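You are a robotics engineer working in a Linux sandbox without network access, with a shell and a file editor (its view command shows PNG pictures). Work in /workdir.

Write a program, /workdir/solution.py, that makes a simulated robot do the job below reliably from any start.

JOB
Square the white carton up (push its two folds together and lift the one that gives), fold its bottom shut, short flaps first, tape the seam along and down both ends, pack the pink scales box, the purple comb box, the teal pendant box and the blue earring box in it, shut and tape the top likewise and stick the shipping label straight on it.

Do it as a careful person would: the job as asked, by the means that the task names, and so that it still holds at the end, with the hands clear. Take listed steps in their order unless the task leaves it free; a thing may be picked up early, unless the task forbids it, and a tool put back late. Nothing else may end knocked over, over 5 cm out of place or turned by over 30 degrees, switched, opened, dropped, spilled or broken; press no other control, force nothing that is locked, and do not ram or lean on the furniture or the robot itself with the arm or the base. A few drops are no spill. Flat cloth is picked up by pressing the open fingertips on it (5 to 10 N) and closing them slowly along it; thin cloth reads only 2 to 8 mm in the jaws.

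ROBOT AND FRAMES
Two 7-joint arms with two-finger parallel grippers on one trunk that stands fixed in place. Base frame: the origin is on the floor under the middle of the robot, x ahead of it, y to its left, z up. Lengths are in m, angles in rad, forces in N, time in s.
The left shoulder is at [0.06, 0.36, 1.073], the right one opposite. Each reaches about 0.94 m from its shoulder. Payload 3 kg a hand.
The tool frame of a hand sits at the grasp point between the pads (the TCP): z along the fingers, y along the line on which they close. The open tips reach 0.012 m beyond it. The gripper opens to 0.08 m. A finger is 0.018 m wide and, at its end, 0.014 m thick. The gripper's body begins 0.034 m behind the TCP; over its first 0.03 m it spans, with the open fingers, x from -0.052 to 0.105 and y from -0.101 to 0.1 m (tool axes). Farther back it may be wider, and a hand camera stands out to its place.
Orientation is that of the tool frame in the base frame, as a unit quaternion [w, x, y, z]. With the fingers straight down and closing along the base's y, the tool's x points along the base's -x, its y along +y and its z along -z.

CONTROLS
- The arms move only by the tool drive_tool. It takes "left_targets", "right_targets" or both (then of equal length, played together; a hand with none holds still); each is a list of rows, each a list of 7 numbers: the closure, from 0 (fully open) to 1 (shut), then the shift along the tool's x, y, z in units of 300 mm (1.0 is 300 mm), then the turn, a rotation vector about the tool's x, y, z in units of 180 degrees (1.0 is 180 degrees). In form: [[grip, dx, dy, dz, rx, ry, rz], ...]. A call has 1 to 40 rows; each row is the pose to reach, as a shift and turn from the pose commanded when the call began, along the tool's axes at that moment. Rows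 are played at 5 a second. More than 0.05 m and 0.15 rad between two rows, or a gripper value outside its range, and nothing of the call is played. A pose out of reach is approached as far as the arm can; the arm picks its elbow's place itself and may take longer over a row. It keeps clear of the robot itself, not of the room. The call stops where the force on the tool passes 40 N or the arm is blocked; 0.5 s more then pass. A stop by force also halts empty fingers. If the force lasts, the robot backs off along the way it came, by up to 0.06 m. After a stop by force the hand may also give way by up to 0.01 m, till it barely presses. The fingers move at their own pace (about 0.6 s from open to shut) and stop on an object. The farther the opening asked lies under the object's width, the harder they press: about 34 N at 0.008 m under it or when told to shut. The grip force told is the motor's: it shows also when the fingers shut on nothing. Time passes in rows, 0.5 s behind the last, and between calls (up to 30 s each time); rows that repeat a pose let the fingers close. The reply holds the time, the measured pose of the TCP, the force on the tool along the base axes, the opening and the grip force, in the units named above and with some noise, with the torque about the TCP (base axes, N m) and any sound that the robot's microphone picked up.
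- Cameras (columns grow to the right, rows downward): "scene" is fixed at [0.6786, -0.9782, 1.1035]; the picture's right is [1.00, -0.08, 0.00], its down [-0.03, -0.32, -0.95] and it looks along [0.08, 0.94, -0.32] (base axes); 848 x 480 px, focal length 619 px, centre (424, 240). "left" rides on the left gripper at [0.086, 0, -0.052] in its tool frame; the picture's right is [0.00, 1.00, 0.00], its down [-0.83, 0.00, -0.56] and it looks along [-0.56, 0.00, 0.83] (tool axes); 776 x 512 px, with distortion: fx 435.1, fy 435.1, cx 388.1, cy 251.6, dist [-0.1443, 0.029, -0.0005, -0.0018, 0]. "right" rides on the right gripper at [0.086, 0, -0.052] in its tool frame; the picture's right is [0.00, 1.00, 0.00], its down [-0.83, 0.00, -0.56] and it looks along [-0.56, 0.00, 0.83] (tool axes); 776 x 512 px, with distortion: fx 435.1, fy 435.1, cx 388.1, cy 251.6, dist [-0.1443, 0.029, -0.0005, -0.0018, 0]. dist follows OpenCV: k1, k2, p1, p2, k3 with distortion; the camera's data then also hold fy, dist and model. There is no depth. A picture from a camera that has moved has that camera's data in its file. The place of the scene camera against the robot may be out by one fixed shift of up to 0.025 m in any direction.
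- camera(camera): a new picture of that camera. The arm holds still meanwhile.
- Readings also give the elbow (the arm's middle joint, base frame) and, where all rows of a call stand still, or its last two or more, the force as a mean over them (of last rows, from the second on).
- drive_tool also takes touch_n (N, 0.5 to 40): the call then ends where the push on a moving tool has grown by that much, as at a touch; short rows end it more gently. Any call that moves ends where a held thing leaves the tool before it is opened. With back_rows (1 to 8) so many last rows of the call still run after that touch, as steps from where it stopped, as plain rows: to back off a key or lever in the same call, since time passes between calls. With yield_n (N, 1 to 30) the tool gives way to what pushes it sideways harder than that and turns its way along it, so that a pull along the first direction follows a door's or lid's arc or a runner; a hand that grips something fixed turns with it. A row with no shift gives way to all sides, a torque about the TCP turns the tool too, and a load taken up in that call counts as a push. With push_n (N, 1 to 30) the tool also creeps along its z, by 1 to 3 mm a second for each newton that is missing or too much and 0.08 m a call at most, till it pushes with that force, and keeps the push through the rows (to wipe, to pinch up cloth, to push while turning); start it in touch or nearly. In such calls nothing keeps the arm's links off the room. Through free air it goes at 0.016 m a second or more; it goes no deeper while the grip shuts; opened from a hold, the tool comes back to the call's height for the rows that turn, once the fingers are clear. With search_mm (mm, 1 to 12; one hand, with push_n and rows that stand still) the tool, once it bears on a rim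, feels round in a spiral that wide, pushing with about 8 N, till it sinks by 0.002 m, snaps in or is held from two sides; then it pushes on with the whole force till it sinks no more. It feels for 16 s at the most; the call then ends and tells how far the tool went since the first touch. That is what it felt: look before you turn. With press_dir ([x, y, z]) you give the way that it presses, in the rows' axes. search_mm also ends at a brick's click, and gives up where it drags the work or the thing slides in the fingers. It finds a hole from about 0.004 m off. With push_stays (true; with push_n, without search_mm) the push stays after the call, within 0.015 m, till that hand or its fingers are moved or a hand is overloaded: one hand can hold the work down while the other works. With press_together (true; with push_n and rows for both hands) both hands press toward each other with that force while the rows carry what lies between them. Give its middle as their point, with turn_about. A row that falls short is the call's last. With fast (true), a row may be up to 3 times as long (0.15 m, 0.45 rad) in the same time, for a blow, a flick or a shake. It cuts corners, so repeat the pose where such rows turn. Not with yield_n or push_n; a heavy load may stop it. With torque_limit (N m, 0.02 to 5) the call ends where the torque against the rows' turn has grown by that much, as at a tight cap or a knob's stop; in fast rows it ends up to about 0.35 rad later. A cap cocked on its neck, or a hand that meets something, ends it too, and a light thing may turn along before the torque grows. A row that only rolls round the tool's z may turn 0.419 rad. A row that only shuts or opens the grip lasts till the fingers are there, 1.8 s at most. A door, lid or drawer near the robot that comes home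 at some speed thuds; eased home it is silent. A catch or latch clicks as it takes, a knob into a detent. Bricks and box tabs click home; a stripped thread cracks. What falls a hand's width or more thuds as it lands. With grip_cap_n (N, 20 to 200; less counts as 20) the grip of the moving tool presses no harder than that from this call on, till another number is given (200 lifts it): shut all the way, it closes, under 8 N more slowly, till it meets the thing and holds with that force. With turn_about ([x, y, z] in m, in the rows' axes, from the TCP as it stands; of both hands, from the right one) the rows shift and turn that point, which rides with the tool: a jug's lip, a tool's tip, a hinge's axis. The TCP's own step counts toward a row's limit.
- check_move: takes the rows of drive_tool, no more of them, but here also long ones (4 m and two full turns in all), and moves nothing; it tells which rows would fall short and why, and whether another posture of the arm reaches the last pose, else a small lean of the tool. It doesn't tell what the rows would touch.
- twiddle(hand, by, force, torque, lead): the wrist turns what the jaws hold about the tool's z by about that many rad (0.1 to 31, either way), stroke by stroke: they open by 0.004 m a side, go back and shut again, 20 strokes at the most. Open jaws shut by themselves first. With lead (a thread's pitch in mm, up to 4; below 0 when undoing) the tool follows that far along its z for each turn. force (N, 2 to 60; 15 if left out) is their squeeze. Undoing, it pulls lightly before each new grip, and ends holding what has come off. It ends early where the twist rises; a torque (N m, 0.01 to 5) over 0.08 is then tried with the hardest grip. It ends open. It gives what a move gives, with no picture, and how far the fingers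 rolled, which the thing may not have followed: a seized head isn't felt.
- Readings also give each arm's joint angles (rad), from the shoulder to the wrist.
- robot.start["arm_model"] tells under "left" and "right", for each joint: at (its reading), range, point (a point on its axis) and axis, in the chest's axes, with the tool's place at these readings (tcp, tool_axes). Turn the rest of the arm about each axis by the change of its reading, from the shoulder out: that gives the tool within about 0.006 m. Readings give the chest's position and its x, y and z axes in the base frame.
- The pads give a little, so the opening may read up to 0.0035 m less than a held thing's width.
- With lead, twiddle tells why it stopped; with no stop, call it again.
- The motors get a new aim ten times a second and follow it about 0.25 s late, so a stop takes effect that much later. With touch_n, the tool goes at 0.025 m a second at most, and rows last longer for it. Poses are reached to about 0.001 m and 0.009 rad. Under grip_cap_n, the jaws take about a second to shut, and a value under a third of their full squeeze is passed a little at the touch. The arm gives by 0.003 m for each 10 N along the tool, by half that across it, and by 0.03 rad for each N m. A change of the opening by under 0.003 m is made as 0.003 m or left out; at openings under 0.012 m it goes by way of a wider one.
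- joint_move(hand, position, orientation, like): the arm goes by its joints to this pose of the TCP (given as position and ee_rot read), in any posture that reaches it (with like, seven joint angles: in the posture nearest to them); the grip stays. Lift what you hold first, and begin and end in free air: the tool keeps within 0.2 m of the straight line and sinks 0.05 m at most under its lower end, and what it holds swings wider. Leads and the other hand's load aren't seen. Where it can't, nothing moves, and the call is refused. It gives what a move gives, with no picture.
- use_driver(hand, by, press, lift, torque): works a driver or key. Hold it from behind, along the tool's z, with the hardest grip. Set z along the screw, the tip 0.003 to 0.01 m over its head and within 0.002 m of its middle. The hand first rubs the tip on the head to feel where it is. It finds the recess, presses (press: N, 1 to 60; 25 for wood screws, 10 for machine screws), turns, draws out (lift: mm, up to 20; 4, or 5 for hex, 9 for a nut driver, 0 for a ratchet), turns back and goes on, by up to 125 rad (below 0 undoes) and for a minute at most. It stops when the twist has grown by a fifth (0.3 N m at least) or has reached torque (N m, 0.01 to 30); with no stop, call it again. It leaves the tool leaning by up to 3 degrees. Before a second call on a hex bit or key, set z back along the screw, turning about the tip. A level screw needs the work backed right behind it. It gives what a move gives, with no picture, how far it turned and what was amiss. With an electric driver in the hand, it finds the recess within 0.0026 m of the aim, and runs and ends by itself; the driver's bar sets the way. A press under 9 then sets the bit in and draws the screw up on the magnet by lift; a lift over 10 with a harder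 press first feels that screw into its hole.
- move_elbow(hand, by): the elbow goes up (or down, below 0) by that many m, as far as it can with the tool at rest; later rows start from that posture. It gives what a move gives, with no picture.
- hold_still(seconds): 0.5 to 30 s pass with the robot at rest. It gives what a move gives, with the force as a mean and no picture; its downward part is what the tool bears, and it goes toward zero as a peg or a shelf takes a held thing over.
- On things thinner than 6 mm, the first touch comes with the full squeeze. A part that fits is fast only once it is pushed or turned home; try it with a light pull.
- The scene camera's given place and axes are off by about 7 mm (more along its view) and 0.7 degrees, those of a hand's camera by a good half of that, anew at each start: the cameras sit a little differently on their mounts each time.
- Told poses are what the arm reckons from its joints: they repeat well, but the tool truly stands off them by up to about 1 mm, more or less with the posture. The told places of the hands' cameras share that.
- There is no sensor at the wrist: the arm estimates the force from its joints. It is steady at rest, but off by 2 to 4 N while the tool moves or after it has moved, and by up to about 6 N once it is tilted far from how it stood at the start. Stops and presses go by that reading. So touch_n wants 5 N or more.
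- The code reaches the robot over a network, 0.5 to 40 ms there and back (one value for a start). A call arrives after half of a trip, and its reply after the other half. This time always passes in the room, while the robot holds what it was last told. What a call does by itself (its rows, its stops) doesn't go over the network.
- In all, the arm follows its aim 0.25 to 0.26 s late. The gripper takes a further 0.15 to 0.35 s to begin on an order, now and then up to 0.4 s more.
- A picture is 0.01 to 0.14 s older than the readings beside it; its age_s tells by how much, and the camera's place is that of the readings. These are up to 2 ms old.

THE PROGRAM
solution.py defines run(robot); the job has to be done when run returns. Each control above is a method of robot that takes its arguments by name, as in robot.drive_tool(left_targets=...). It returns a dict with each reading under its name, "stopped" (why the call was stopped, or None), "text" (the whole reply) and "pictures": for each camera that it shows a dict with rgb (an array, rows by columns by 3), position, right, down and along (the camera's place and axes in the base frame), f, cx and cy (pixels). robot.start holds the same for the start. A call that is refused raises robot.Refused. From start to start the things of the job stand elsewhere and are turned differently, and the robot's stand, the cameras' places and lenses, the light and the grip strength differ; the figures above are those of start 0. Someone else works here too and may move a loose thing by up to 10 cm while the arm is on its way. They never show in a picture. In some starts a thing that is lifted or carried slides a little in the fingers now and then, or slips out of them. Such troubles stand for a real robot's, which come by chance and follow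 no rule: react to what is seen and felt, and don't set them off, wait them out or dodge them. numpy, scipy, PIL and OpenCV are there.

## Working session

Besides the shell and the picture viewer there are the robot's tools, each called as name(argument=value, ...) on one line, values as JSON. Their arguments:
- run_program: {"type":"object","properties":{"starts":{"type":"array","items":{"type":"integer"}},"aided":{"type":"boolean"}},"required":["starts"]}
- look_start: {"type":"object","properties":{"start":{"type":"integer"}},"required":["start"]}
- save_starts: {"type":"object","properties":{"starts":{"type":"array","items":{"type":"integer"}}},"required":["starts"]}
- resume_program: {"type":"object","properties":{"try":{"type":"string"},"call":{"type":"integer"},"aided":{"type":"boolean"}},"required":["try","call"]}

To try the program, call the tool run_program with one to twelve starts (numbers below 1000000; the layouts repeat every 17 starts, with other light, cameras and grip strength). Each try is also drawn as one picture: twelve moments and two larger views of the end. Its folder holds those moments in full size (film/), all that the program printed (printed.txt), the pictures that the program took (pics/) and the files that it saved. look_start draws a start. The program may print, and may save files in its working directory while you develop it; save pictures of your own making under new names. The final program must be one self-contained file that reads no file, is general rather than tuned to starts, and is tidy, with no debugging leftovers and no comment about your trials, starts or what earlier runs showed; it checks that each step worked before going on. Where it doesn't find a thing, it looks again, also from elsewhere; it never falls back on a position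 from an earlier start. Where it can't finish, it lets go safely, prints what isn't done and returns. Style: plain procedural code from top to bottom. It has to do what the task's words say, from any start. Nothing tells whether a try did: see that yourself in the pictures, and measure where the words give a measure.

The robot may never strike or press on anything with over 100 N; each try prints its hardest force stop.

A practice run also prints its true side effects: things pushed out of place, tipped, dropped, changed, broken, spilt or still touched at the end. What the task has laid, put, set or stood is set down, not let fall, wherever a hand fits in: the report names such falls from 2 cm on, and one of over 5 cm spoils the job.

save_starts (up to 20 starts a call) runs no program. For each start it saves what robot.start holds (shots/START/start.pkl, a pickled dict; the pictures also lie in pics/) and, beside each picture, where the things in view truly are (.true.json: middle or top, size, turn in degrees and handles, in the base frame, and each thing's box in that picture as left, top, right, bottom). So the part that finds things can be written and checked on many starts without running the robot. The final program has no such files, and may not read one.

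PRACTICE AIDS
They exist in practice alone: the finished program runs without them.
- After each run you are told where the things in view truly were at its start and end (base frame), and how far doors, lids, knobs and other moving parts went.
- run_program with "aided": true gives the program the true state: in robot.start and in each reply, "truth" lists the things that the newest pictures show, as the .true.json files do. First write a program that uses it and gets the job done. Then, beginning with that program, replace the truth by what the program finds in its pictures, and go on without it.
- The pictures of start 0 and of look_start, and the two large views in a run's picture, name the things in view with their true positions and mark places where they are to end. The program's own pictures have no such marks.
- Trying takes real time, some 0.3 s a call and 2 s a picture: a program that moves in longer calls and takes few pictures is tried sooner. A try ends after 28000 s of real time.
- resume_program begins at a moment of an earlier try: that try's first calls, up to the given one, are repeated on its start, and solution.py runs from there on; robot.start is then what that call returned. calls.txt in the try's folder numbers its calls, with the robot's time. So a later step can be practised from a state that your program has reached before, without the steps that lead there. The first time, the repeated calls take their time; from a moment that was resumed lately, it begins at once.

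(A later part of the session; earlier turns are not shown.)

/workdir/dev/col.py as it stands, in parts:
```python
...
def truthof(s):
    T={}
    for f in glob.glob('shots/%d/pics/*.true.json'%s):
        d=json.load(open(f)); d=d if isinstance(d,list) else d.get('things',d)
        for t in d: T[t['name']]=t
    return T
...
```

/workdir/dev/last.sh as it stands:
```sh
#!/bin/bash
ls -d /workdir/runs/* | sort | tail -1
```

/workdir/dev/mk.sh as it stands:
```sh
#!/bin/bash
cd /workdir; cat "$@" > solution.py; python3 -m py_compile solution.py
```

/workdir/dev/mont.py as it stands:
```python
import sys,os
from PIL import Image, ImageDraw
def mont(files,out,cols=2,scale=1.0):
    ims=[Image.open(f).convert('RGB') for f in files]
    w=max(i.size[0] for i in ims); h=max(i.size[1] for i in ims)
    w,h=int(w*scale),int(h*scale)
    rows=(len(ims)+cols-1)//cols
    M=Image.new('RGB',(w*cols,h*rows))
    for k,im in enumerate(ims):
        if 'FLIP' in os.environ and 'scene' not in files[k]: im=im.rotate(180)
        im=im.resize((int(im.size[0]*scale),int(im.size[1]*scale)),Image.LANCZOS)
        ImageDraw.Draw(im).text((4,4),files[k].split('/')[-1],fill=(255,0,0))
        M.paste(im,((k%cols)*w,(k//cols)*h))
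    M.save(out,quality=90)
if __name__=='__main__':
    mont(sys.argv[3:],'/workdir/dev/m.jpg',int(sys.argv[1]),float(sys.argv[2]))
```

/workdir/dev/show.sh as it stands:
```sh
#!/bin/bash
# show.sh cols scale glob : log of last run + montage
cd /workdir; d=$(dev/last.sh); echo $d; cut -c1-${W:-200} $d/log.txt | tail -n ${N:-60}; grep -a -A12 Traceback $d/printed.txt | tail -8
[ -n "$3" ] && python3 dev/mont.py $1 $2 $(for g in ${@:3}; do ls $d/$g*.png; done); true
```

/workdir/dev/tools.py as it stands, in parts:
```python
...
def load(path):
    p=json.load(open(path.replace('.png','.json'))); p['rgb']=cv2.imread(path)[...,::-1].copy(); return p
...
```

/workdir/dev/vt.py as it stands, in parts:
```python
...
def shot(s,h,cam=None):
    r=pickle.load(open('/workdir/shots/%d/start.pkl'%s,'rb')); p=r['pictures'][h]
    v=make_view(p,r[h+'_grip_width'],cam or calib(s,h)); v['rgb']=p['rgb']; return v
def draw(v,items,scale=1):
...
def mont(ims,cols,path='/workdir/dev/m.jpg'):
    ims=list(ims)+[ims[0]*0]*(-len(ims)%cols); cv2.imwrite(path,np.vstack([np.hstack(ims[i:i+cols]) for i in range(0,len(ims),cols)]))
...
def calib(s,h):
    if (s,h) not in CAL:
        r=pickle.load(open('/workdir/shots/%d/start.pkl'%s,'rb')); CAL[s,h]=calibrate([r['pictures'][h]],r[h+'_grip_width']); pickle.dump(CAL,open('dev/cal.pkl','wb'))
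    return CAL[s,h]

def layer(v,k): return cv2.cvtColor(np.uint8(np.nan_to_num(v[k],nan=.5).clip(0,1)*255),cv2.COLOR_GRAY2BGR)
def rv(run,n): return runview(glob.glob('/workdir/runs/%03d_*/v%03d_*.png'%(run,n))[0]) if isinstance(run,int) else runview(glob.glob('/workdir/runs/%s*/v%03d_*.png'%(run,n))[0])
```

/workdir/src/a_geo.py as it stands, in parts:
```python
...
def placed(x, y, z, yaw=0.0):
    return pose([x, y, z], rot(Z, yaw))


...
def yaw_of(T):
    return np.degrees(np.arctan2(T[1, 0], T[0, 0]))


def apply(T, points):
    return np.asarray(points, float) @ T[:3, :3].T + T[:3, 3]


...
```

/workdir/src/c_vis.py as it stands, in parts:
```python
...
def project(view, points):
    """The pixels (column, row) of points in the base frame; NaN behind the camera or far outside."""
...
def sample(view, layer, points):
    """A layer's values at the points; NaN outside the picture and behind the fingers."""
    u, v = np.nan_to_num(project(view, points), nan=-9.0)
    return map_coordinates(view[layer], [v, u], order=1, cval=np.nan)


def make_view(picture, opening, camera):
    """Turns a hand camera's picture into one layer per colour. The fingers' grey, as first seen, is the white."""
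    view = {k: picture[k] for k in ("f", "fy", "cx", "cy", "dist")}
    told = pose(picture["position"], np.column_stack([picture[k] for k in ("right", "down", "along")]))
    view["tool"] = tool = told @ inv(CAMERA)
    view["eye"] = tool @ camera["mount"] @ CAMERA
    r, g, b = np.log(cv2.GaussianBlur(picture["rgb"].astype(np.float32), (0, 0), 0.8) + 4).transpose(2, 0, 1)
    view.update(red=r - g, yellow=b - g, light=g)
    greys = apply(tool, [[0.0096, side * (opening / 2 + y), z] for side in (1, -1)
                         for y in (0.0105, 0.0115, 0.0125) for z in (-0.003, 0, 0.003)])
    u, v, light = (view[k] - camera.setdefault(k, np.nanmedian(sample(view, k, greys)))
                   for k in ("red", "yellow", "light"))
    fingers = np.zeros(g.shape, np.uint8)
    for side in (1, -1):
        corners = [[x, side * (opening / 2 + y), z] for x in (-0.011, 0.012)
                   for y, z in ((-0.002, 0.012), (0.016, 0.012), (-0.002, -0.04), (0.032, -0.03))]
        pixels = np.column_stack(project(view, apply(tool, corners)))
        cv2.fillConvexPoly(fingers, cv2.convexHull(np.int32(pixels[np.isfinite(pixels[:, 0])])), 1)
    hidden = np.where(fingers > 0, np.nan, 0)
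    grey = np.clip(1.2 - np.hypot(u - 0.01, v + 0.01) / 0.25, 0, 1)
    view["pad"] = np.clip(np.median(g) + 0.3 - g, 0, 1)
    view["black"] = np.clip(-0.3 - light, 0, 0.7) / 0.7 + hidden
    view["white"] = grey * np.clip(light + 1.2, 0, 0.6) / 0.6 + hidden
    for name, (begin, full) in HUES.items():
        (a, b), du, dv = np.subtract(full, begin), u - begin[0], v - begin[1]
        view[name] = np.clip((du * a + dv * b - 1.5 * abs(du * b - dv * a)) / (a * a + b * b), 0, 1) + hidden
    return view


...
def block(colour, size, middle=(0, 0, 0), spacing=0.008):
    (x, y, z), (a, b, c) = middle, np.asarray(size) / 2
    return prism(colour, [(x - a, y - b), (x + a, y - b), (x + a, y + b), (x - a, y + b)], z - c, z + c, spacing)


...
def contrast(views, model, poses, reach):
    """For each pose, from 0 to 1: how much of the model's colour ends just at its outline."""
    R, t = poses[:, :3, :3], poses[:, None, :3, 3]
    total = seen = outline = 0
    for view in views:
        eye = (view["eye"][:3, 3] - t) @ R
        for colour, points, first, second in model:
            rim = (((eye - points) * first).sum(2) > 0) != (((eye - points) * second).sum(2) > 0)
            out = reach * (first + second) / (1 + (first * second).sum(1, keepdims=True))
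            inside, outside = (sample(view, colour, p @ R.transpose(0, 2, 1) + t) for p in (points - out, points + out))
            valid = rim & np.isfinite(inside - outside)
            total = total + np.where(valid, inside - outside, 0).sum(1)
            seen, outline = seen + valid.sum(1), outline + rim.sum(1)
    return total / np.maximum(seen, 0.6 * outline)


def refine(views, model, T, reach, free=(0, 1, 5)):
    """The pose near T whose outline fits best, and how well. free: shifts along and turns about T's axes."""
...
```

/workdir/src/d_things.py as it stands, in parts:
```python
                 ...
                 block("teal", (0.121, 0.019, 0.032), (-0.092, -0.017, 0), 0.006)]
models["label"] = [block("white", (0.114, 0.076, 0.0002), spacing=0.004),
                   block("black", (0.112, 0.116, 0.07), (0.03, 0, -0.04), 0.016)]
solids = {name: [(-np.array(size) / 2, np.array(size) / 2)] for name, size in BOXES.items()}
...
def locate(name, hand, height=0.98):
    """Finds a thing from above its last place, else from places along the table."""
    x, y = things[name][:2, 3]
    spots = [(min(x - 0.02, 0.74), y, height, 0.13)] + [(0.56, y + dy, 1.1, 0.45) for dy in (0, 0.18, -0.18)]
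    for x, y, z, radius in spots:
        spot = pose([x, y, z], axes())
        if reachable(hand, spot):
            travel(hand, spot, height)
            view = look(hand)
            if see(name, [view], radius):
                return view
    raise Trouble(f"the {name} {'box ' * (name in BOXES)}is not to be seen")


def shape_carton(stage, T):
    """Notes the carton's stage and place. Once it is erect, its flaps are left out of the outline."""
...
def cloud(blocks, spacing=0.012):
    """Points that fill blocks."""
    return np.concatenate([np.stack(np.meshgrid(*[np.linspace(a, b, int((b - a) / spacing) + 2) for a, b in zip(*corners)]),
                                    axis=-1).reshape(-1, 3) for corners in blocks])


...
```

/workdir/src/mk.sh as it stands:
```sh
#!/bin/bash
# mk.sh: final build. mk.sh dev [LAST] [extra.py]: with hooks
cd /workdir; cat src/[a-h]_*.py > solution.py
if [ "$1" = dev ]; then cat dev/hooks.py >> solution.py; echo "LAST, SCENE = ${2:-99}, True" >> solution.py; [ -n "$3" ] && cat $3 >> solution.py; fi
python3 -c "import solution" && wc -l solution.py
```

View /workdir/dev/m.jpg

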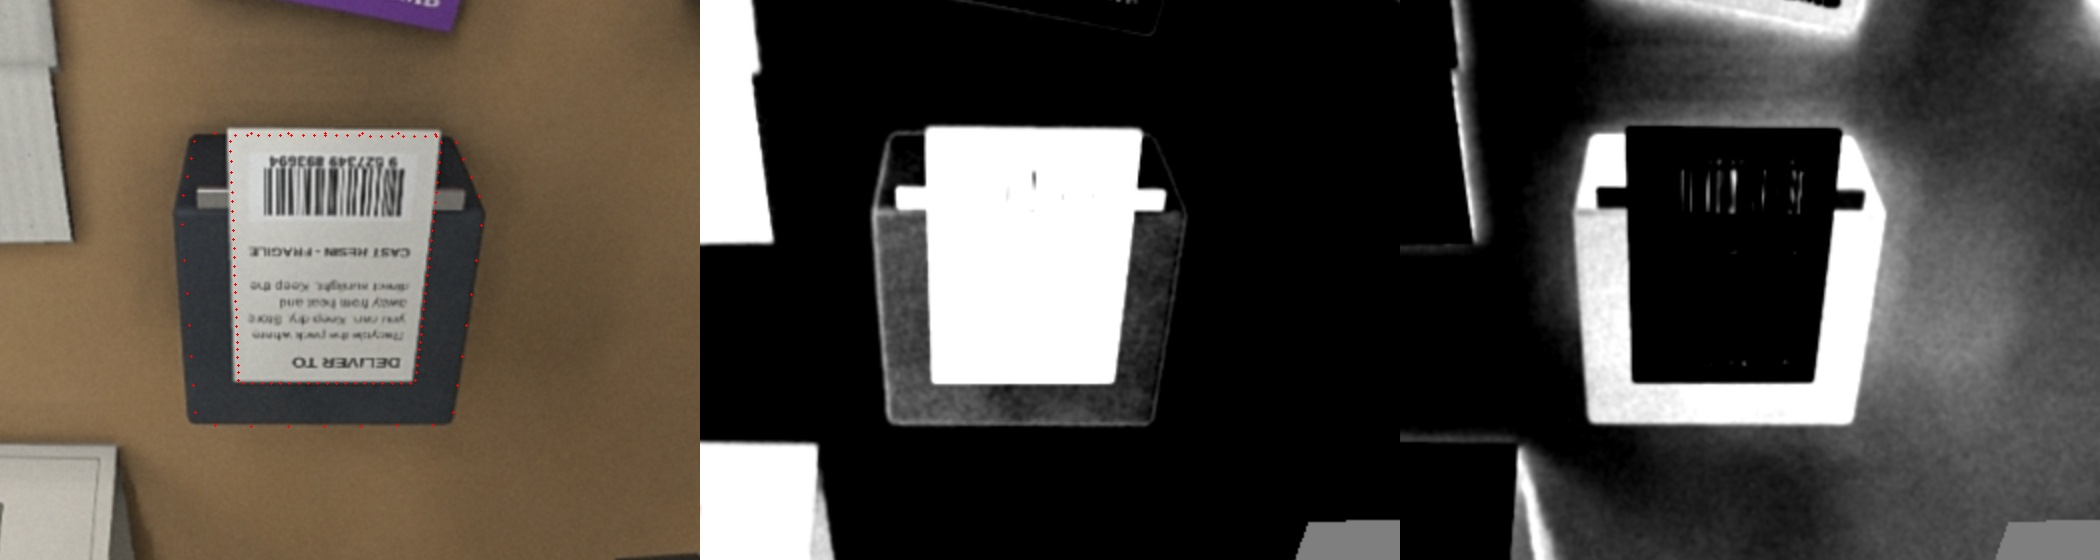

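```bash
cd /workdir/dev && cat col.py | head -20; cat > t1.py <<'E'
from vt import *
import itertools
res={}
vs=[]
for s in range(0,37):
    t=[x for x in json.load(open(glob.glob('/workdir/shots/%d/pics/*left.true.json'%s)[0])) if x['name']=='shipping label'] if 0 else None
    T=truthof(s)
    if 'shipping label' not in T: continue
    t=T['shipping label']; v=shot(s,'left'); P=placed(*t['centre'],t['yaw']+90)
    u,w=project(v,apply(P,cloud([([-.057,-.038,0],[.057,.038,0])],1)))
    if not(np.all(u>0) and np.all(u<776) and np.all(w>0) and np.all(w<500)): continue
    vs.append((s,v,P))
vs.append((-1,rv(45,1),placed(.83,.17,.815)))
for s,v,P in vs:
    cam=calib(s if s>=0 else 9,'left'); L=v['light']-cam['light']
    u,w=v['red']-cam['red'],v['yellow']-cam['yellow']; grey=np.clip(1.2-np.hypot(u-.01,w+.01)/.25,0,1); hid=v['white']*0
    out='%2d lab %.2f fee %.2f |'%(s,np.nanmedian(sample(v,'light',apply(P,[[-.05,0,0],[0,.034,0],[.05,.034,0]])))-cam['light'],np.nanmedian(sample(v,'light',apply(P,[[0,.048,0],[0,-.048,0],[.07,0,0]])))-cam['light'])
    for a,b,sz,blk in ((1.2,.6,0,1),(.7,.7,0,1),(.7,.7,.001,1),(.7,.7,.001,0),(.8,.6,.002,1)):
        v['paper']=grey*np.clip(L+a,0,b)/b+hid
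        m=[block('paper',(.114+sz,.076+sz,.0002),spacing=.004)]+[block("black",(.118,.12,.075),(.03,0,-.0375),.016)]*blk
        T,f=refine([v],m,P,.008); out+=' %.2f %3.0f%3.0f%3.0f |'%(f,*((T-P)[:2,3]*1000),yaw_of(T)-yaw_of(P))
    print(out)
E
python3 t1.py
```

```text
import sys; sys.path.insert(0,'dev')
from tools import *
import glob
from collections import defaultdict
D=defaultdict(list)
def truthof(s):
    T={}
    for f in glob.glob('shots/%d/pics/*.true.json'%s):
        d=json.load(open(f)); d=d if isinstance(d,list) else d.get('things',d)
        for t in d: T[t['name']]=t
    return T
if __name__=='__main__':
  for s in range(37):
    T=truthof(s)
    if s>=17: print(s, T['white carton']['centre'], T['white carton']['yaw'], [k for k in T if 'gun' in k], T.get('pink scales box',{}).get('centre'), pickle.load(open('shots/%d/start.pkl'%s,'rb'))['chest position'])
    for cam in ('left','right'):
        p=load('shots/%d/pics/000_%s.png'%(s,cam)); L=np.log(cv2.GaussianBlur(p['rgb'].astype(np.float32),(0,0),1.2)+4)
        F=np.dstack([L[...,0]-L[...,1],L[...,2]-L[...,1],L[...,1]])
        fin=np.median(np.r_[F[470:490,100:130].reshape(-1,3),F[470:490,650:680].reshape(-1,3)],0)
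        D['finger'].append(fin)
 0 lab 0.31 fee -0.82 | 0.44  -8  4  1 | 0.73  -5  3 -0 | 0.73  -5  3 -0 | 0.87  -5  3 -0 | 0.72  -5  3 -0 |
 1 lab -1.09 fee -0.84 | 0.20   5 24 -3 | 0.22   1  6 -5 | 0.22   1  6 -5 | 0.16   3  3 -1 | 0.22   2  6 -4 |
 2 lab -1.17 fee -1.06 | 0.50  -6 -7 -1 | 0.65  -5 -6 -1 | 0.66  -5 -5 -0 | 0.77  -5 -5 -1 | 0.65  -5 -5 -1 |
 3 lab 0.35 fee -0.86 | 0.62  -2  3  0 | 0.86   1  4 -0 | 0.85   2  3  0 | 0.96   2  3 -0 | 0.85   2  3 -0 |
 4 lab 0.35 fee -0.84 | 0.56  -4  2  1 | 0.85  -2  0 -0 | 0.85  -1 -0 -0 | 0.95  -2 -0 -0 | 0.84  -1 -0  0 |
 5 lab 0.15 fee -0.88 | 0.58  -4 -4 -1 | 0.87  -1 -4  0 | 0.86  -1 -4  0 | 0.95  -1 -4 -0 | 0.85  -0 -4  0 |
 6 lab 0.32 fee -0.88 | 0.45   0  4 -1 | 0.70  -2  2 -0 | 0.71  -2  2 -0 | 0.89  -2  2 -1 | 0.71  -2  1 -0 |
 7 lab 0.31 fee -0.93 | 0.55  -5  2  1 | 0.80  -2  0  0 | 0.80  -2  0  0 | 0.96  -2  0  0 | 0.79  -2  0  0 |
 8 lab 0.29 fee -0.85 | 0.54  -0  0 -1 | 0.78   1  0 -0 | 0.78   1  0 -0 | 0.96   1  0 -0 | 0.77   2  0 -0 |
 9 lab 0.28 fee -0.92 | 0.56  -1 -1 -1 | 0.82   1 -2 -1 | 0.82   2 -2 -1 | 0.97   2 -2 -0 | 0.82   2 -3 -0 |
10 lab 0.34 fee -0.85 | 0.47  -1  2  0 | 0.70   1  1  0 | 0.71   1  0 -0 | 0.91   1  0  0 | 0.70   1  0 -0 |
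11 lab 0.31 fee -0.90 | 0.56  -0  3  1 | 0.84   2  1  0 | 0.83   2  1  1 | 0.97   2  1  1 | 0.83   2  0  1 |
12 lab 0.35 fee -0.88 | 0.59  -0  2 -0 | 0.84   2  1 -0 | 0.83   3  0 -0 | 0.97   2  0 -0 | 0.83   2 -0 -0 |
13 lab 0.31 fee -0.91 | 0.54  -2  2  0 | 0.76  -0  1 -0 | 0.77  -1  1 -0 | 0.96  -0  1 -0 | 0.76  -0  1 -0 |
14 lab 0.04 fee -0.88 | 0.39  -5 -1 -0 | 0.57  -3 -3 -0 | 0.58  -3 -3 -1 | 0.64  -3 -3 -0 | 0.56  -3 -3 -0 |
15 lab 0.27 fee -0.86 | 0.57  -1 -0  1 | 0.77  -1 -2  1 | 0.76  -0 -3  0 | 0.93  -0 -3  0 | 0.75   0 -3  0 |
17 lab -0.07 fee -0.89 | 0.47  -2 -3 -0 | 0.81   2 -4 -1 | 0.81   3 -4 -1 | 0.94   3 -4 -1 | 0.81   3 -4 -1 |
18 lab 0.27 fee -0.94 | 0.41   6  4 -0 | 0.65   4  2 -0 | 0.65   3  1  0 | 0.73   2  1  0 | 0.64   3  1 -0 |
19 lab -0.55 fee -0.92 | 0.38   3 -3 -1 | 0.61  15 -3 -1 | 0.64  14 -4 -1 | 0.77  16 -4 -1 | 0.62  16 -4 -1 |
21 lab -0.59 fee -0.86 | 0.46  -6 -3  0 | 0.81  -3 -5 -1 | 0.81  -2 -5 -1 | 0.91  -2 -5 -1 | 0.80  -2 -6 -1 |
23 lab 0.21 fee -0.86 | 0.55  -6 -1 -2 | 0.78  -6 -0 -1 | 0.77  -6 -0 -1 | 0.93  -6 -0 -1 | 0.77  -5 -0 -1 |
24 lab -1.22 fee -0.97 | 0.15  22 20 -1 | 0.09  -4  3  9 | 0.09  -4  3  9 | 0.00   4  2  4 | 0.09  -6  6  6 |
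25 lab 0.34 fee -0.87 | 0.51  -3  2  0 | 0.77  -2  0 -0 | 0.77  -2  0 -0 | 0.96  -2  0 -0 | 0.77  -2  0 -0 |
26 lab 0.35 fee -0.88 | 0.26  -1  4 -3 | 0.36  -2  3 -2 | 0.34  -2  3 -3 | 0.33  -2  1  0 | 0.36  -2  2 -2 |
27 lab -0.08 fee -0.95 | 0.63  -4 -2  0 | 0.78  -2 -4 -0 | 0.78  -2 -4 -1 | 0.95  -2 -4 -0 | 0.77  -2 -4 -1 |
28 lab 0.28 fee -0.94 | 0.62  -1  2  1 | 0.83  -0  0  0 | 0.82   0  0  0 | 0.97   0  0  0 | 0.81   0  0  0 |
29 lab 0.31 fee -0.87 | 0.54  -4  3  0 | 0.74  -3  1 -0 | 0.75  -2  1 -0 | 0.92  -2  1 -0 | 0.74  -2  1 -1 |
30 lab 0.26 fee -0.93 | 0.58  -6  4  1 | 0.73  -5  3  0 | 0.73  -4  3 -0 | 0.92  -4  3  0 | 0.72  -4  3  0 |
32 lab 0.23 fee -0.90 | 0.40  -2  5  2 | 0.80   0  3  1 | 0.80   1  3  1 | 0.96   0  3  1 | 0.79   1  3  1 |
33 lab 0.34 fee -0.92 | 0.49  -1  6  2 | 0.84   0  3  2 | 0.83   1  2  1 | 0.95   1  2  1 | 0.83   1  2  1 |
34 lab 0.31 fee -0.87 | 0.55  -6  2 -1 | 0.82  -2  3 -1 | 0.82  -2  3 -1 | 0.94  -2  3 -1 | 0.81  -1  3 -1 |
35 lab 0.31 fee -0.85 | 0.46  -3  2  0 | 0.49  -1  1 -0 | 0.47  -1  0 -0 | 0.52  -1  0 -0 | 0.52  -0  1 -0 |
36 lab 0.18 fee -0.86 | 0.48  -7  0  1 | 0.78  -5 -2  0 | 0.78  -5 -2 -0 | 0.95  -5 -2  0 | 0.78  -4 -2 -0 |
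-1 lab 0.17 fee -1.01 | 0.50   0  1 -0 | 0.77   1 -1 -0 | 0.77   1 -1 -0 | 0.98   1 -1 -0 | 0.76   1 -1 -0 |
```

```bash
cd /workdir && python3 - <<'E'
def sub(f,a,b,n=1):
    s=open(f).read(); assert s.count(a)>=1,(f,a); open(f,'w').write(s.replace(a,b) if n==0 else s.replace(a,b,n))
sub('src/c_vis.py','''    view["white"] = grey * np.clip(light + 1.2, 0, 0.6) / 0.6 + hidden
''','''    view["white"] = grey * np.clip(light + 1.2, 0, 0.6) / 0.6 + hidden
    view["paper"] = grey * np.clip(light + 0.7, 0, 0.7) / 0.7 + hidden
''')
sub('src/c_vis.py','0.6 * outline)','0.6 * outline / len(views))')
sub('src/d_things.py','block("white", (0.114, 0.076, 0.0002)','block("paper", (0.114, 0.076, 0.0002)')
sub('src/d_things.py','block("black", (0.112, 0.116, 0.07), (0.03, 0, -0.04), 0.016)','block("black", (0.118, 0.12, 0.075), (0.03, 0, -0.0375), 0.016)')
sub('src/d_things.py','[(min(x - 0.02, 0.74), y, height, 0.13)]','[(min(x - 0.02 - 0.8 * (height - 0.98), 0.74), y, height, 0.13)]')
E
cat > dev/sub.py <<'E'
def sub(f,a,b,n=1):
    f='/workdir/src/'+[x for x in __import__('os').listdir('/workdir/src') if x.startswith(f+'_')][0] if len(f)==1 else f
    s=open(f).read(); assert s.count(a)>=1,(f,a); assert n==0 or s.count(a)==n,(f,a,s.count(a)); open(f,'w').write(s.replace(a,b))
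E
src/mk.sh dev
```

```text
1088 solution.py
```

run_program(starts=[9], aided=true)

```text
start 9: the program ran to its end; ended at 156 s after 87 calls; force stops 0; side effects: none; picture: runs/046_start9/film.png
truly, at the start (base frame, m): white carton middle [0.725, -0.065, 0.742], turned -90.0 degrees; pink scales box middle [0.586, 0.123, 0.756], turned 176.0 degrees; white carton inside top [0.68, -0.065, 0.828], turned -90.0 degrees; purple comb box middle [0.718, 0.169, 0.752], turned 80.0 degrees; teal pendant box middle [0.59, 0.364, 0.754], turned -85.0 degrees; blue earring box middle [0.723, 0.354, 0.755], turned 147.0 degrees; shipping label middle [0.83, 0.17, 0.815], turned -90.0 degrees; white carton back bottom flap middle [0.631, -0.235, 0.752], turned to 0.0 degrees (shut 90.0, open 0.0); white carton right bottom flap middle [0.635, -0.27, 0.745], turned to -0.0 degrees (shut 90.0, open 0.0); white carton front bottom flap middle [0.631, -0.065, 0.742], turned to 0.0 degrees (shut 90.0, open 0.0); white carton left bottom flap middle [0.635, -0.03, 0.749], turned to 0.0 degrees (shut 90.0, open 0.0); white carton back wall middle [0.725, -0.235, 0.752], turned to 178.0 degrees (shut 90.0, open 0.0); white carton right wall middle [0.725, -0.271, 0.745], turned to 2.0 degrees (shut 90.0, open 0.0); white carton left wall middle [0.725, -0.03, 0.749], turned to 2.0 degrees (shut 90.0, open 0.0); white carton back top flap middle [0.819, -0.235, 0.752], turned to 0.0 degrees (shut 90.0, open 0.0); white carton right top flap middle [0.815, -0.27, 0.745], turned to -0.0 degrees (shut 90.0, open 0.0)
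truly, at the end (base frame, m): white carton middle [0.643, -0.059, 0.876], turned -180.0 degrees; pink scales box middle [0.605, 0.18, 0.756], turned 176.0 degrees; purple comb box middle [0.718, 0.169, 0.752], turned 80.0 degrees; teal pendant box middle [0.59, 0.364, 0.754], turned -85.0 degrees; blue earring box middle [0.723, 0.354, 0.755], turned 147.0 degrees; shipping label middle [0.83, 0.17, 0.815], turned -90.0 degrees; white carton front bottom flap middle [0.643, -0.059, 0.97], turned to 0.1 degrees (shut 90.0, open 0.0); teal tape gun middle [0.733, -0.476, 0.769], turned 2.0 degrees; white carton back bottom flap middle [0.641, -0.233, 0.97], turned to -0.0 degrees (shut 90.0, open 0.0); white carton back wall middle [0.641, -0.233, 0.876], turned to 90.8 degrees (shut 90.0, open 0.0); label feeder middle [0.856, 0.17, 0.777], turned -90.0 degrees; white carton front top flap middle [0.643, -0.059, 0.783], turned to 0.2 degrees (shut 90.0, open 0.0); white carton back top flap middle [0.641, -0.233, 0.783], turned to -0.1 degrees (shut 90.0, open 0.0); white carton left bottom flap middle [0.764, -0.146, 0.966], turned to 0.1 degrees (shut 90.0, open 0.0); white carton right bottom flap middle [0.52, -0.146, 0.966], turned to 0.0 degrees (shut 90.0, open 0.0); white carton left wall middle [0.764, -0.146, 0.876], turned to 89.2 degrees (shut 90.0, open 0.0)
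truly, parts that move: white carton back bottom flap turns from 90 (shut) to 0 (open) degrees: 0 at the start, 0 to 0 on the way, -0 at the end; white carton right bottom flap turns from 90 (shut) to 0 (open) degrees: -0 at the start, -0 to -0 on the way, 0 at the end; white carton front bottom flap turns from 90 (shut) to 0 (open) degrees: 0 at the start, 0 to 0.1 on the way, 0.1 at the end; white carton left bottom flap turns from 90 (shut) to 0 (open) degrees: 0 at the start, 0 to 0.1 on the way, 0.1 at the end; white carton back wall turns from 90 (shut) to 0 (open) degrees: 178 at the start, 45.1 to 178 on the way, 90.8 at the end; white carton right wall turns from 90 (shut) to 0 (open) degrees: 2 at the start, 2 to 134.9 on the way, 89.2 at the end; white carton left wall turns from 90 (shut) to 0 (open) degrees: 2 at the start, 2 to 134.9 on the way, 89.2 at the end; white carton back top flap turns from 90 (shut) to 0 (open) degrees: 0 at the start, -0.1 to 0 on the way, -0.1 at the end
TROUBLE fold the bottom shut the carton does not have the shape it should
```

```bash
cd /workdir && N=100 W=200 dev/show.sh 3 0.7 'v*locate_carton'
```

```text
/workdir/runs/046_start9
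   pic v001_scene_step1
8 t13 drag_box/grip:162 l[620, 120, 1080] F[0, 1, 0] w20
9 t16 hover/travel:176 l[586, 123, 824] F[0, 1, 2] w20
   pic v002_left_hover
   see pink True 0.99 [0.5864 0.1238] -4.2 err [0 1 0] -0 0.3s
11 t18 clear_boxes/drag_box:554 l[586, 124, 794] F[1, 1, 0] w20
12 t20 clear_boxes/drag_box:555 l[586, 124, 784] F[1, 0, 0] w20 TOUCH
13 t23 clear_boxes/drag_box:557 l[606, 184, 784] F[0, -1, 2] w20
     = pink[.605 .18 .756] y176.0 t0
14 t24 clear_boxes/drag_box:559 l[605, 184, 832] F[1, 0, 0] w20
15 t26 locate/travel:176 l[586, 184, 980] F[1, 1, 0] w20
   pic v003_left_locate
   see pink True 1.00 [0.6063 0.1802] -4.0 err [1 0 0] 0 0.2s
17 t27 lay_out/grip:162 l[586, 184, 980] F[1, 1, 0] w50 r[620, -260, 1080] F[0, -1, 2] w50
18 t32 lay_out/travel:176 l[726, 7, 824] F[1, 1, 1] w50
19 t36 lay_out/travel:176 r[728, -311, 826] F[1, 0, 2] w50
   pic v004_left_lay_out
   pic v005_right_lay_out
   see carton True 0.53 [ 0.7224 -0.1549] 1.3  0.5s
22 t38 square_up/lay_out:659 l[725, 7, 772] F[0, 1, 0] w50
23 t40 square_up/lay_out:660 l[726, 7, 761] F[1, 0, 1] w50 TOUCH
24 t42 square_up/lay_out:659 r[728, -311, 774] F[1, 0, 2] w50
25 t44 square_up/lay_out:660 r[727, -311, 765] F[0, -1, 3] w50 TOUCH
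26 t48 square_up/lay_out:662 l[661, 20, 761] F[1, 2, 3] w50 r[660, -299, 766] F[1, -1, 4] w50
27 t51 square_up/lay_out:665 l[660, 20, 1021] F[0, -1, 0] w50 r[659, -298, 1020] F[0, -1, 2] w50
   pic v006_left_lay_out
   pic v007_right_lay_out
   see carton True 0.58 [ 0.668  -0.1408] -1.7  0.5s
30 t52 lay_out/grip:162 l[660, 20, 1021] F[0, -1, 0] w50 r[659, -298, 1019] F[0, -1, 2] w50
31 t54 lay_out/travel:176 l[673, 17, 824] F[1, 0, 0] w50
32 t56 lay_out/travel:176 r[664, -299, 826] F[1, 0, 1] w50
   pic v008_left_lay_out
   pic v009_right_lay_out
   see carton True 0.53 [ 0.6733 -0.1401] -3.4  0.7s
35 t59 square_up/lay_out:659 l[673, 18, 774] F[-1, 0, 0] w50
36 t61 square_up/lay_out:660 l[673, 18, 761] F[0, 1, 3] w50 TOUCH
37 t62 square_up/lay_out:659 r[664, -299, 773] F[0, 1, 1] w50
38 t64 square_up/lay_out:660 r[664, -299, 765] F[0, 0, 3] w50 TOUCH
39 t67 square_up/lay_out:662 l[661, 19, 762] F[1, 1, 3] w50 r[662, -299, 765] F[1, 0, 5] w50
40 t69 square_up/lay_out:665 l[660, 19, 1021] F[1, 1, 1] w50 r[660, -299, 1020] F[1, 0, 3] w50
   pic v010_left_lay_out
   pic v011_right_lay_out
   see carton True 0.59 [ 0.6653 -0.1388] -1.4  0.5s
43 t71 square_up/grip:162 l[660, 19, 1020] F[1, 1, 0] w50 r[660, -299, 1020] F[1, 0, 3] w50
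44 t73 square_up/travel:176 l[670, 85, 844] F[2, 1, -1] w50
45 t75 square_up/travel:176 r[659, -363, 842] F[0, 0, 1] w50
46 t78 square_up:724 l[671, 86, 769] F[0, 1, -1] w50 r[660, -363, 767] F[0, 0, 1] w50
47 t80 square_up:725 l[671, 86, 753] F[-1, 1, 2] w50 r[660, -363, 753] F[-2, -1, 3] w50
48 t81 square_up:728 l[670, 80, 753] F[1, 1, 1] w50 r[660, -358, 753] F[0, -3, 2] w50
49 t82 square_up:728 l[670, 78, 753] F[0, 2, 0] w50 r[660, -356, 753] F[0, -3, 3] w50
50 t84 square_up:728 l[670, 76, 753] F[0, 4, 0] w50 r[661, -354, 753] F[-1, -4, 3] w50
51 t85 square_up:728 l[670, 76, 753] F[0, 7, 0] w50 r[660, -354, 753] F[1, -8, 2] w50
52 t93 open_tube/follow:699 l[671, 91, 825] F[0, 4, -1] w50 r[662, -279, 868] F[0, -3, 1] w50
53 t102 open_tube/follow:699 l[671, 109, 927] F[-3, 6, -1] w50 r[666, -108, 904] F[1, -2, 0] w50
54 t104 open_tube/follow:699 l[671, 96, 933] F[-3, 5, 0] w50 r[666, -107, 903] F[-1, -2, 0] w50
55 t106 square_up/open_tube:707 l[670, 83, 931] F[-1, 6, 0] w50 r[666, -95, 904] F[-1, -2, 0] w50
56 t110 square_up/open_tube:708 l[670, 84, 931] F[-1, 5, 0] w50 r[667, -95, 904] F[-1, -2, 0] w50
57 t116 open_tube/follow:699 l[669, 49, 955] F[-2, 4, 0] w50 r[664, -216, 804] F[1, -1, 1] w50
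58 t118 square_up/open_tube:710 r[663, -246, 804] F[1, -1, 1] w50
59 t119 square_up/open_tube:711 r[662, -262, 966] F[1, -3, 0] w50
60 t122 square_up/open_tube:712 l[667, -28, 967] F[-3, 4, -1] w50
61 t125 square_up/open_tube:713 r[663, -232, 966] F[0, -4, 2] w50
62 t127 square_up/open_tube:714 l[668, 1, 967] F[-3, 2, 0] w50 r[663, -261, 965] F[0, -1, 2] w50
63 t129 square_up/locate_carton:417 l[665, 150, 930] F[-3, 5, 0] w50 r[665, -411, 929] F[0, -2, 1] w50
64 t130 locate_carton/settle:170 r[666, -410, 931] F[0, -2, 0] w50
     = C[.665 -.038 .863] y-91.0 t90 lw=90
   pic v012_left_locate_carton
   pic v013_right_locate_carton
   see carton True 0.47 [ 0.6642 -0.1239] 0.6  0.6s
67 t132 carry_carton/grip:162 l[665, 150, 930] F[-2, 4, 0] w70 r[666, -410, 931] F[0, -2, 0] w70
68 t135 square_up/carry_carton:752 l[662, 14, 914] F[-3, 4, 2] w70 r[665, -260, 915] F[1, -3, 2] w70
69 t137 square_up/carry_carton:753 l[664, -16, 915] F[-3, 5, -1] w70 r[666, -231, 914] F[0, -2, 1] w70
70 t139 square_up/carry_carton:755 l[664, -22, 917] F[-3, 9, -1] w70 r[666, -225, 917] F[1, -6, 0] w70
     = C[.666 -.037 .864] y-96.0 t90 lw=90
71 t140 square_up/carry_carton:755 l[664, -22, 916] F[-4, 11, 0] w70 r[666, -225, 917] F[1, -9, 0] w70
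     = C[.666 -.037 .864] y-98.0 t90 lw=90
72 t146 square_up/carry_carton:760 l[696, -46, 881] F[-2, 10, 0] w70 r[696, -248, 881] F[0, -9, 0] w70
     = C[.643 -.06 .879] y-180.0 t88 lw=90
73 t147 square_up/carry_carton:761 l[696, -45, 878] F[-2, 10, 2] w70 r[696, -248, 878] F[0, -9, -1] w70
     = C[.643 -.06 .877] y-180.0 t89 lw=90
74 t148 square_up/carry_carton:762 l[695, -25, 879] F[-3, 4, 1] w70 r[695, -268, 879] F[1, -3, 0] w70
     = C[.643 -.059 .876] y-180.0 t90 lw=89
75 t149 square_up/carry_carton:763 l[694, 15, 926] F[-2, 4, 0] w70 r[695, -309, 926] F[2, -2, 1] w70
#### STEP 2 fold the bottom shut at call 75 t149 real 135
   pic v014_scene_step2
77 t151 true_up/locate_carton:417 l[645, 134, 931] F[-2, 3, 0] w70 r[645, -427, 930] F[1, -2, 0] w70
78 t152 locate_carton/settle:170 l[644, 133, 929] F[-2, 4, 0] w70
   pic v015_left_locate_carton
   pic v016_right_locate_carton
   see carton False 0.32 [ 0.645 -0.147] 0.0  0.6s
81 t154 true_up/locate_carton:417 l[645, 213, 1020] F[-3, 4, 0] w70 r[646, -506, 1021] F[1, -1, 1] w70
82 t155 locate_carton/settle:170 r[645, -507, 1020] F[1, -1, 1] w70
   pic v017_left_locate_carton
   pic v018_right_locate_carton
   see carton False 0.44 [ 0.645 -0.147] 0.0  1.0s
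TROUBLE the carton does not have the shape it should [('<lambda>', 991), ('fold_flaps', 826), ('true_up', 770), ('locate_carton', 422)]
taken
   pic v019_scene_trouble
   pic v020_left_trouble
   pic v021_right_trouble
```

View /workdir/dev/m.jpg

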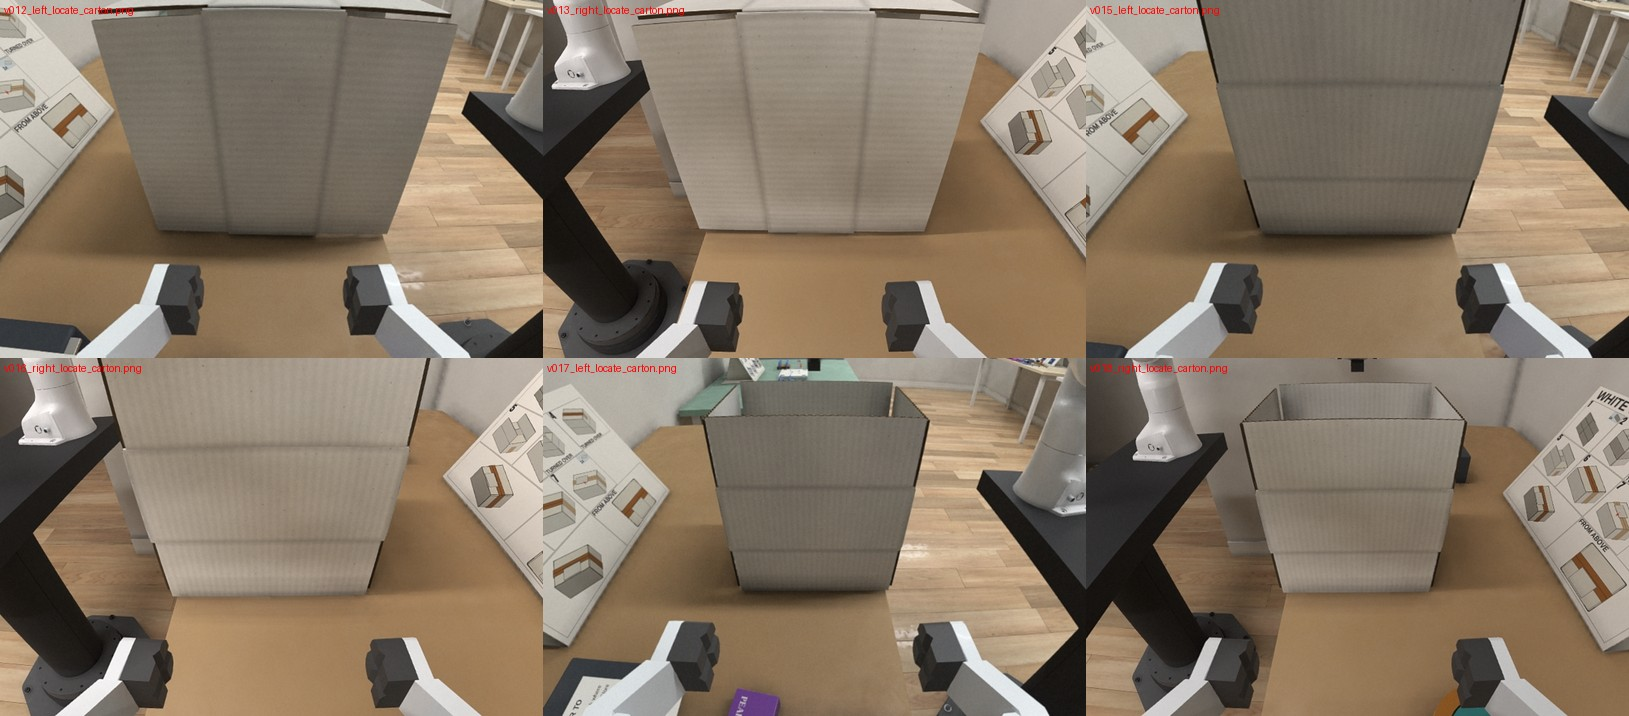

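```bash
cd /workdir/dev && cat > t1.py <<'E'
from vt import *
shape_carton("standing",placed(.642,-.146,0))
ims=[];ls=[]
for n in (15,16,17,18):
    v=rv(46,n); ims.append(draw(v,[(models['carton'],things['carton'])],.7)); ls.append(cv2.resize(layer(v,'white'),ims[-1].shape[1::-1]))
    cam=json.load(open(glob.glob('runs/046*/v%03d*.json'%n)[0]))['camera']
    s=1 if n%2 else -1
    P=apply(things['carton'],[[0,s*.0888,z] for z in (-.12,-.08,0,.04)]+[[0,s*.11,-.136],[0,s*.15,-.136],[.16,0,-.136],[-.2,0,-.2]])
    for k in ('red','yellow','light'): print(n,k,(sample(v,k,P)-cam[k]).round(2))
mont(ims+ls,4)
E
python3 t1.py
```

```text
15 red [0.1  0.09 0.08 0.07 0.21 0.18 0.08 0.16]
15 yellow [-0.11 -0.11 -0.11 -0.09 -0.31 -0.28 -0.12 -0.19]
15 light [-0.65 -0.37 -0.31 -0.34 -0.67 -0.19 -0.34  0.09]
16 red [0.06 0.06 0.06 0.06 0.2  0.18 0.1  0.22]
16 yellow [-0.08 -0.09 -0.11 -0.1  -0.28 -0.3  -0.14 -0.25]
16 light [ 0.05  0.06  0.04  0.05 -0.09  0.02 -0.58 -0.41]
17 red [0.08 0.09 0.08 0.07 0.2  0.2  0.2  0.16]
17 yellow [-0.12 -0.12 -0.1  -0.09 -0.3  -0.27 -0.3  -0.19]
17 light [-0.6  -0.35 -0.3  -0.32 -0.68 -0.22 -0.71  0.05]
18 red [0.05 0.05 0.07 0.06 0.2  0.19 0.23 0.24]
18 yellow [-0.07 -0.08 -0.11 -0.11 -0.28 -0.3  -0.33 -0.29]
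18 light [-0.08 -0.01 -0.14 -0.12 -0.23 -0.12 -0.74 -0.62]
```

View /workdir/dev/m.jpg

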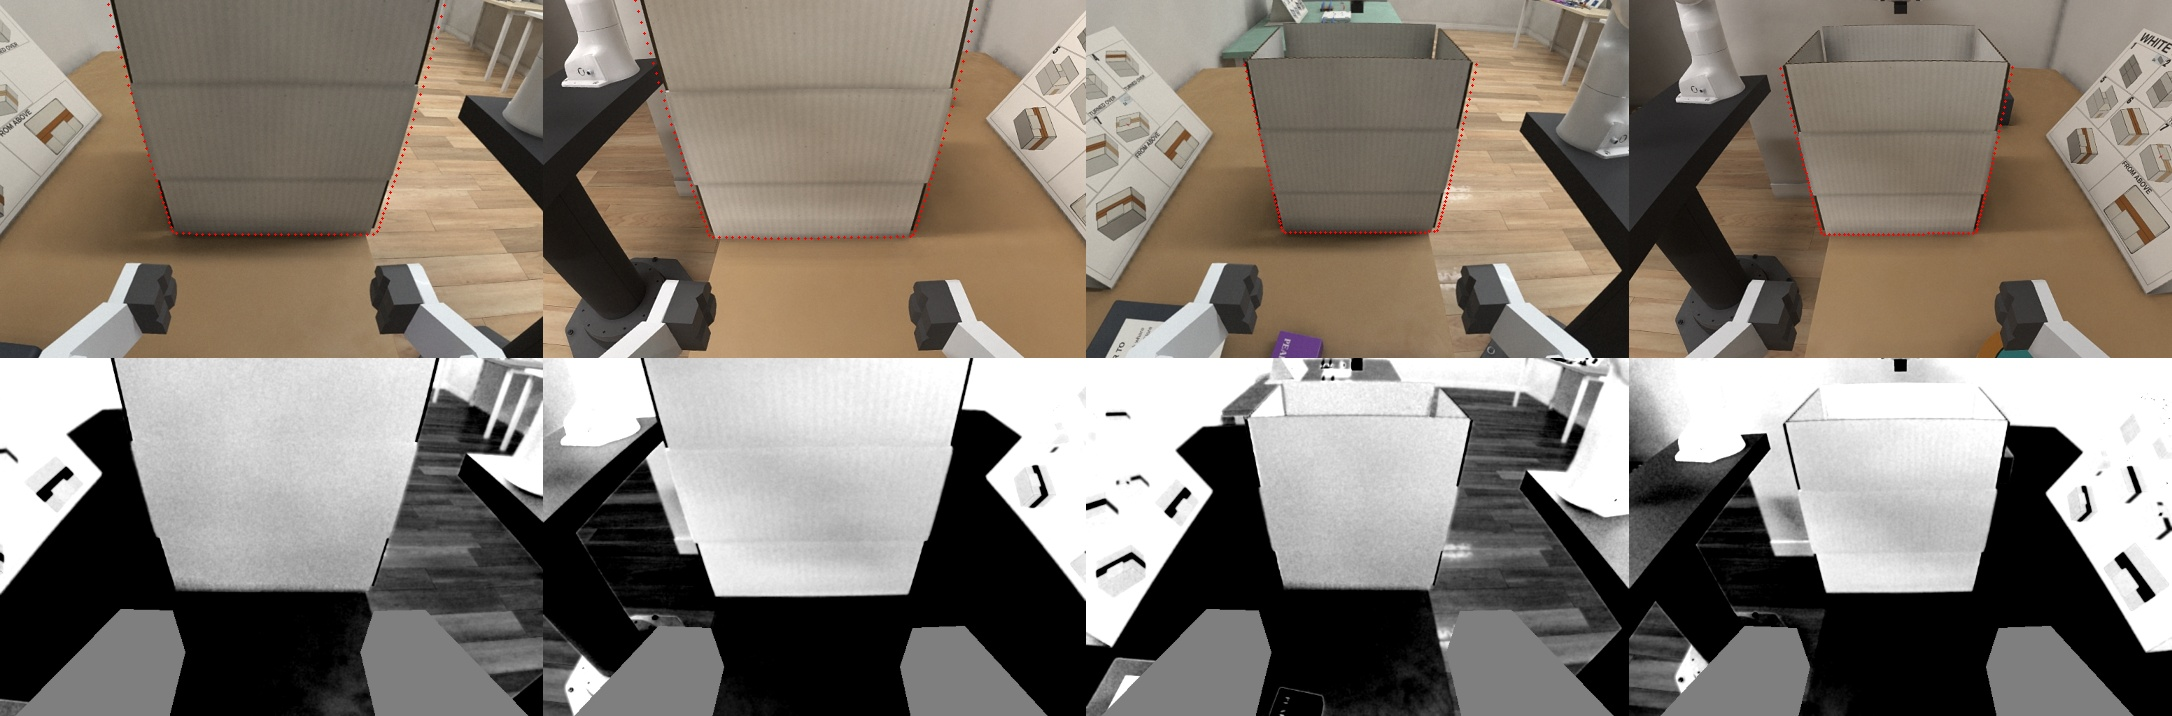

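```bash
cd /workdir && PYTHONPATH=dev python3 - <<'E'
from sub import sub
sub('c','grey = np.clip(1.2 - np.hypot(u - 0.01, v + 0.01) / 0.25, 0, 1)','grey = np.clip(2 - np.hypot(u - 0.03, v + 0.04) / 0.1, 0, 1)')
sub('d','''    """Notes the carton's stage and place. Once it is erect, its flaps are left out of the outline."""
    low, high = np.array(SHAPES[stage])
    colour, *edges = block("white", high - low, (low + high) / 2)
    keep = (edges[0][:, 2] < high[2] - 0.001) | (stage == "flat")
    models["carton"] = [(colour, *(part[keep] for part in edges))]
''','''    """Notes the carton's stage and place. Flaps are narrower than their walls; those on top are left out."""
    low, high = np.array(SHAPES[stage])
    colour, points, first, second = block("white", high - low, (low + high) / 2)
    along, up, top = {"flat": (1, 0, 1), "lying": (2, 0, 0.11), "on end": (2, 0, 0.11)}.get(stage, (0, 2, 0.048))
    points[abs(points[:, up]) > 0.054, along] *= 1 - 0.0045 / high[along]
    keep = points[:, 2] < top
    models["carton"] = [(colour, points[keep], first[keep], second[keep])]
''')
E
cd dev && cat > t1.py <<'E'
from vt import *
for st,ns,P in (("standing",(15,16),placed(.642,-.146,0)),("standing",(17,18),placed(.642,-.146,0)),("lying",(12,13),placed(.665,-.125,0,-1))):
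    shape_carton(st,P); vs=[rv(46,n) for n in ns]
    print(st,see('carton',vs),things['carton'][:3,3],yaw_of(things['carton']),refine(vs,models['carton'],things['carton'],.002)[1])
ims=[]
for ns in ((4,5),(6,7),(8,9),(10,11)):
    vs=[rv(46,n) for n in ns]; shape_carton('flat',vs[0]['things']['carton'])
    print(see('carton',vs),things['carton'][:3,3],yaw_of(things['carton']),refine(vs,models['carton'],things['carton'],.002)[1])
    ims+=[draw(v,[(models['carton'],things['carton'])],1) for v in vs]
mont([ims[i] for i in (0,1,4,5)],2)
E
python3 t1.py
```

```text
standing True [ 0.6445 -0.1473  0.876 ] 0.15733373884969123 0.6367156471414386
standing True [ 0.6445 -0.1477  0.876 ] -0.2236350731991375 0.7204569116025275
lying True [ 0.6641 -0.1244  0.8635] -1.1599604315740548 0.7610482928094409
True [ 0.7223 -0.1508  0.747 ] 1.321718487477196 0.473135722280732
True [ 0.6709 -0.1453  0.747 ] -2.948483784156588 0.5963413461037093
False [ 0.668  -0.1408  0.747 ] -1.6745641784702454 0.4493092461434997
True [ 0.6653 -0.1342  0.747 ] -1.3183028853905163 0.5897125889935229
```

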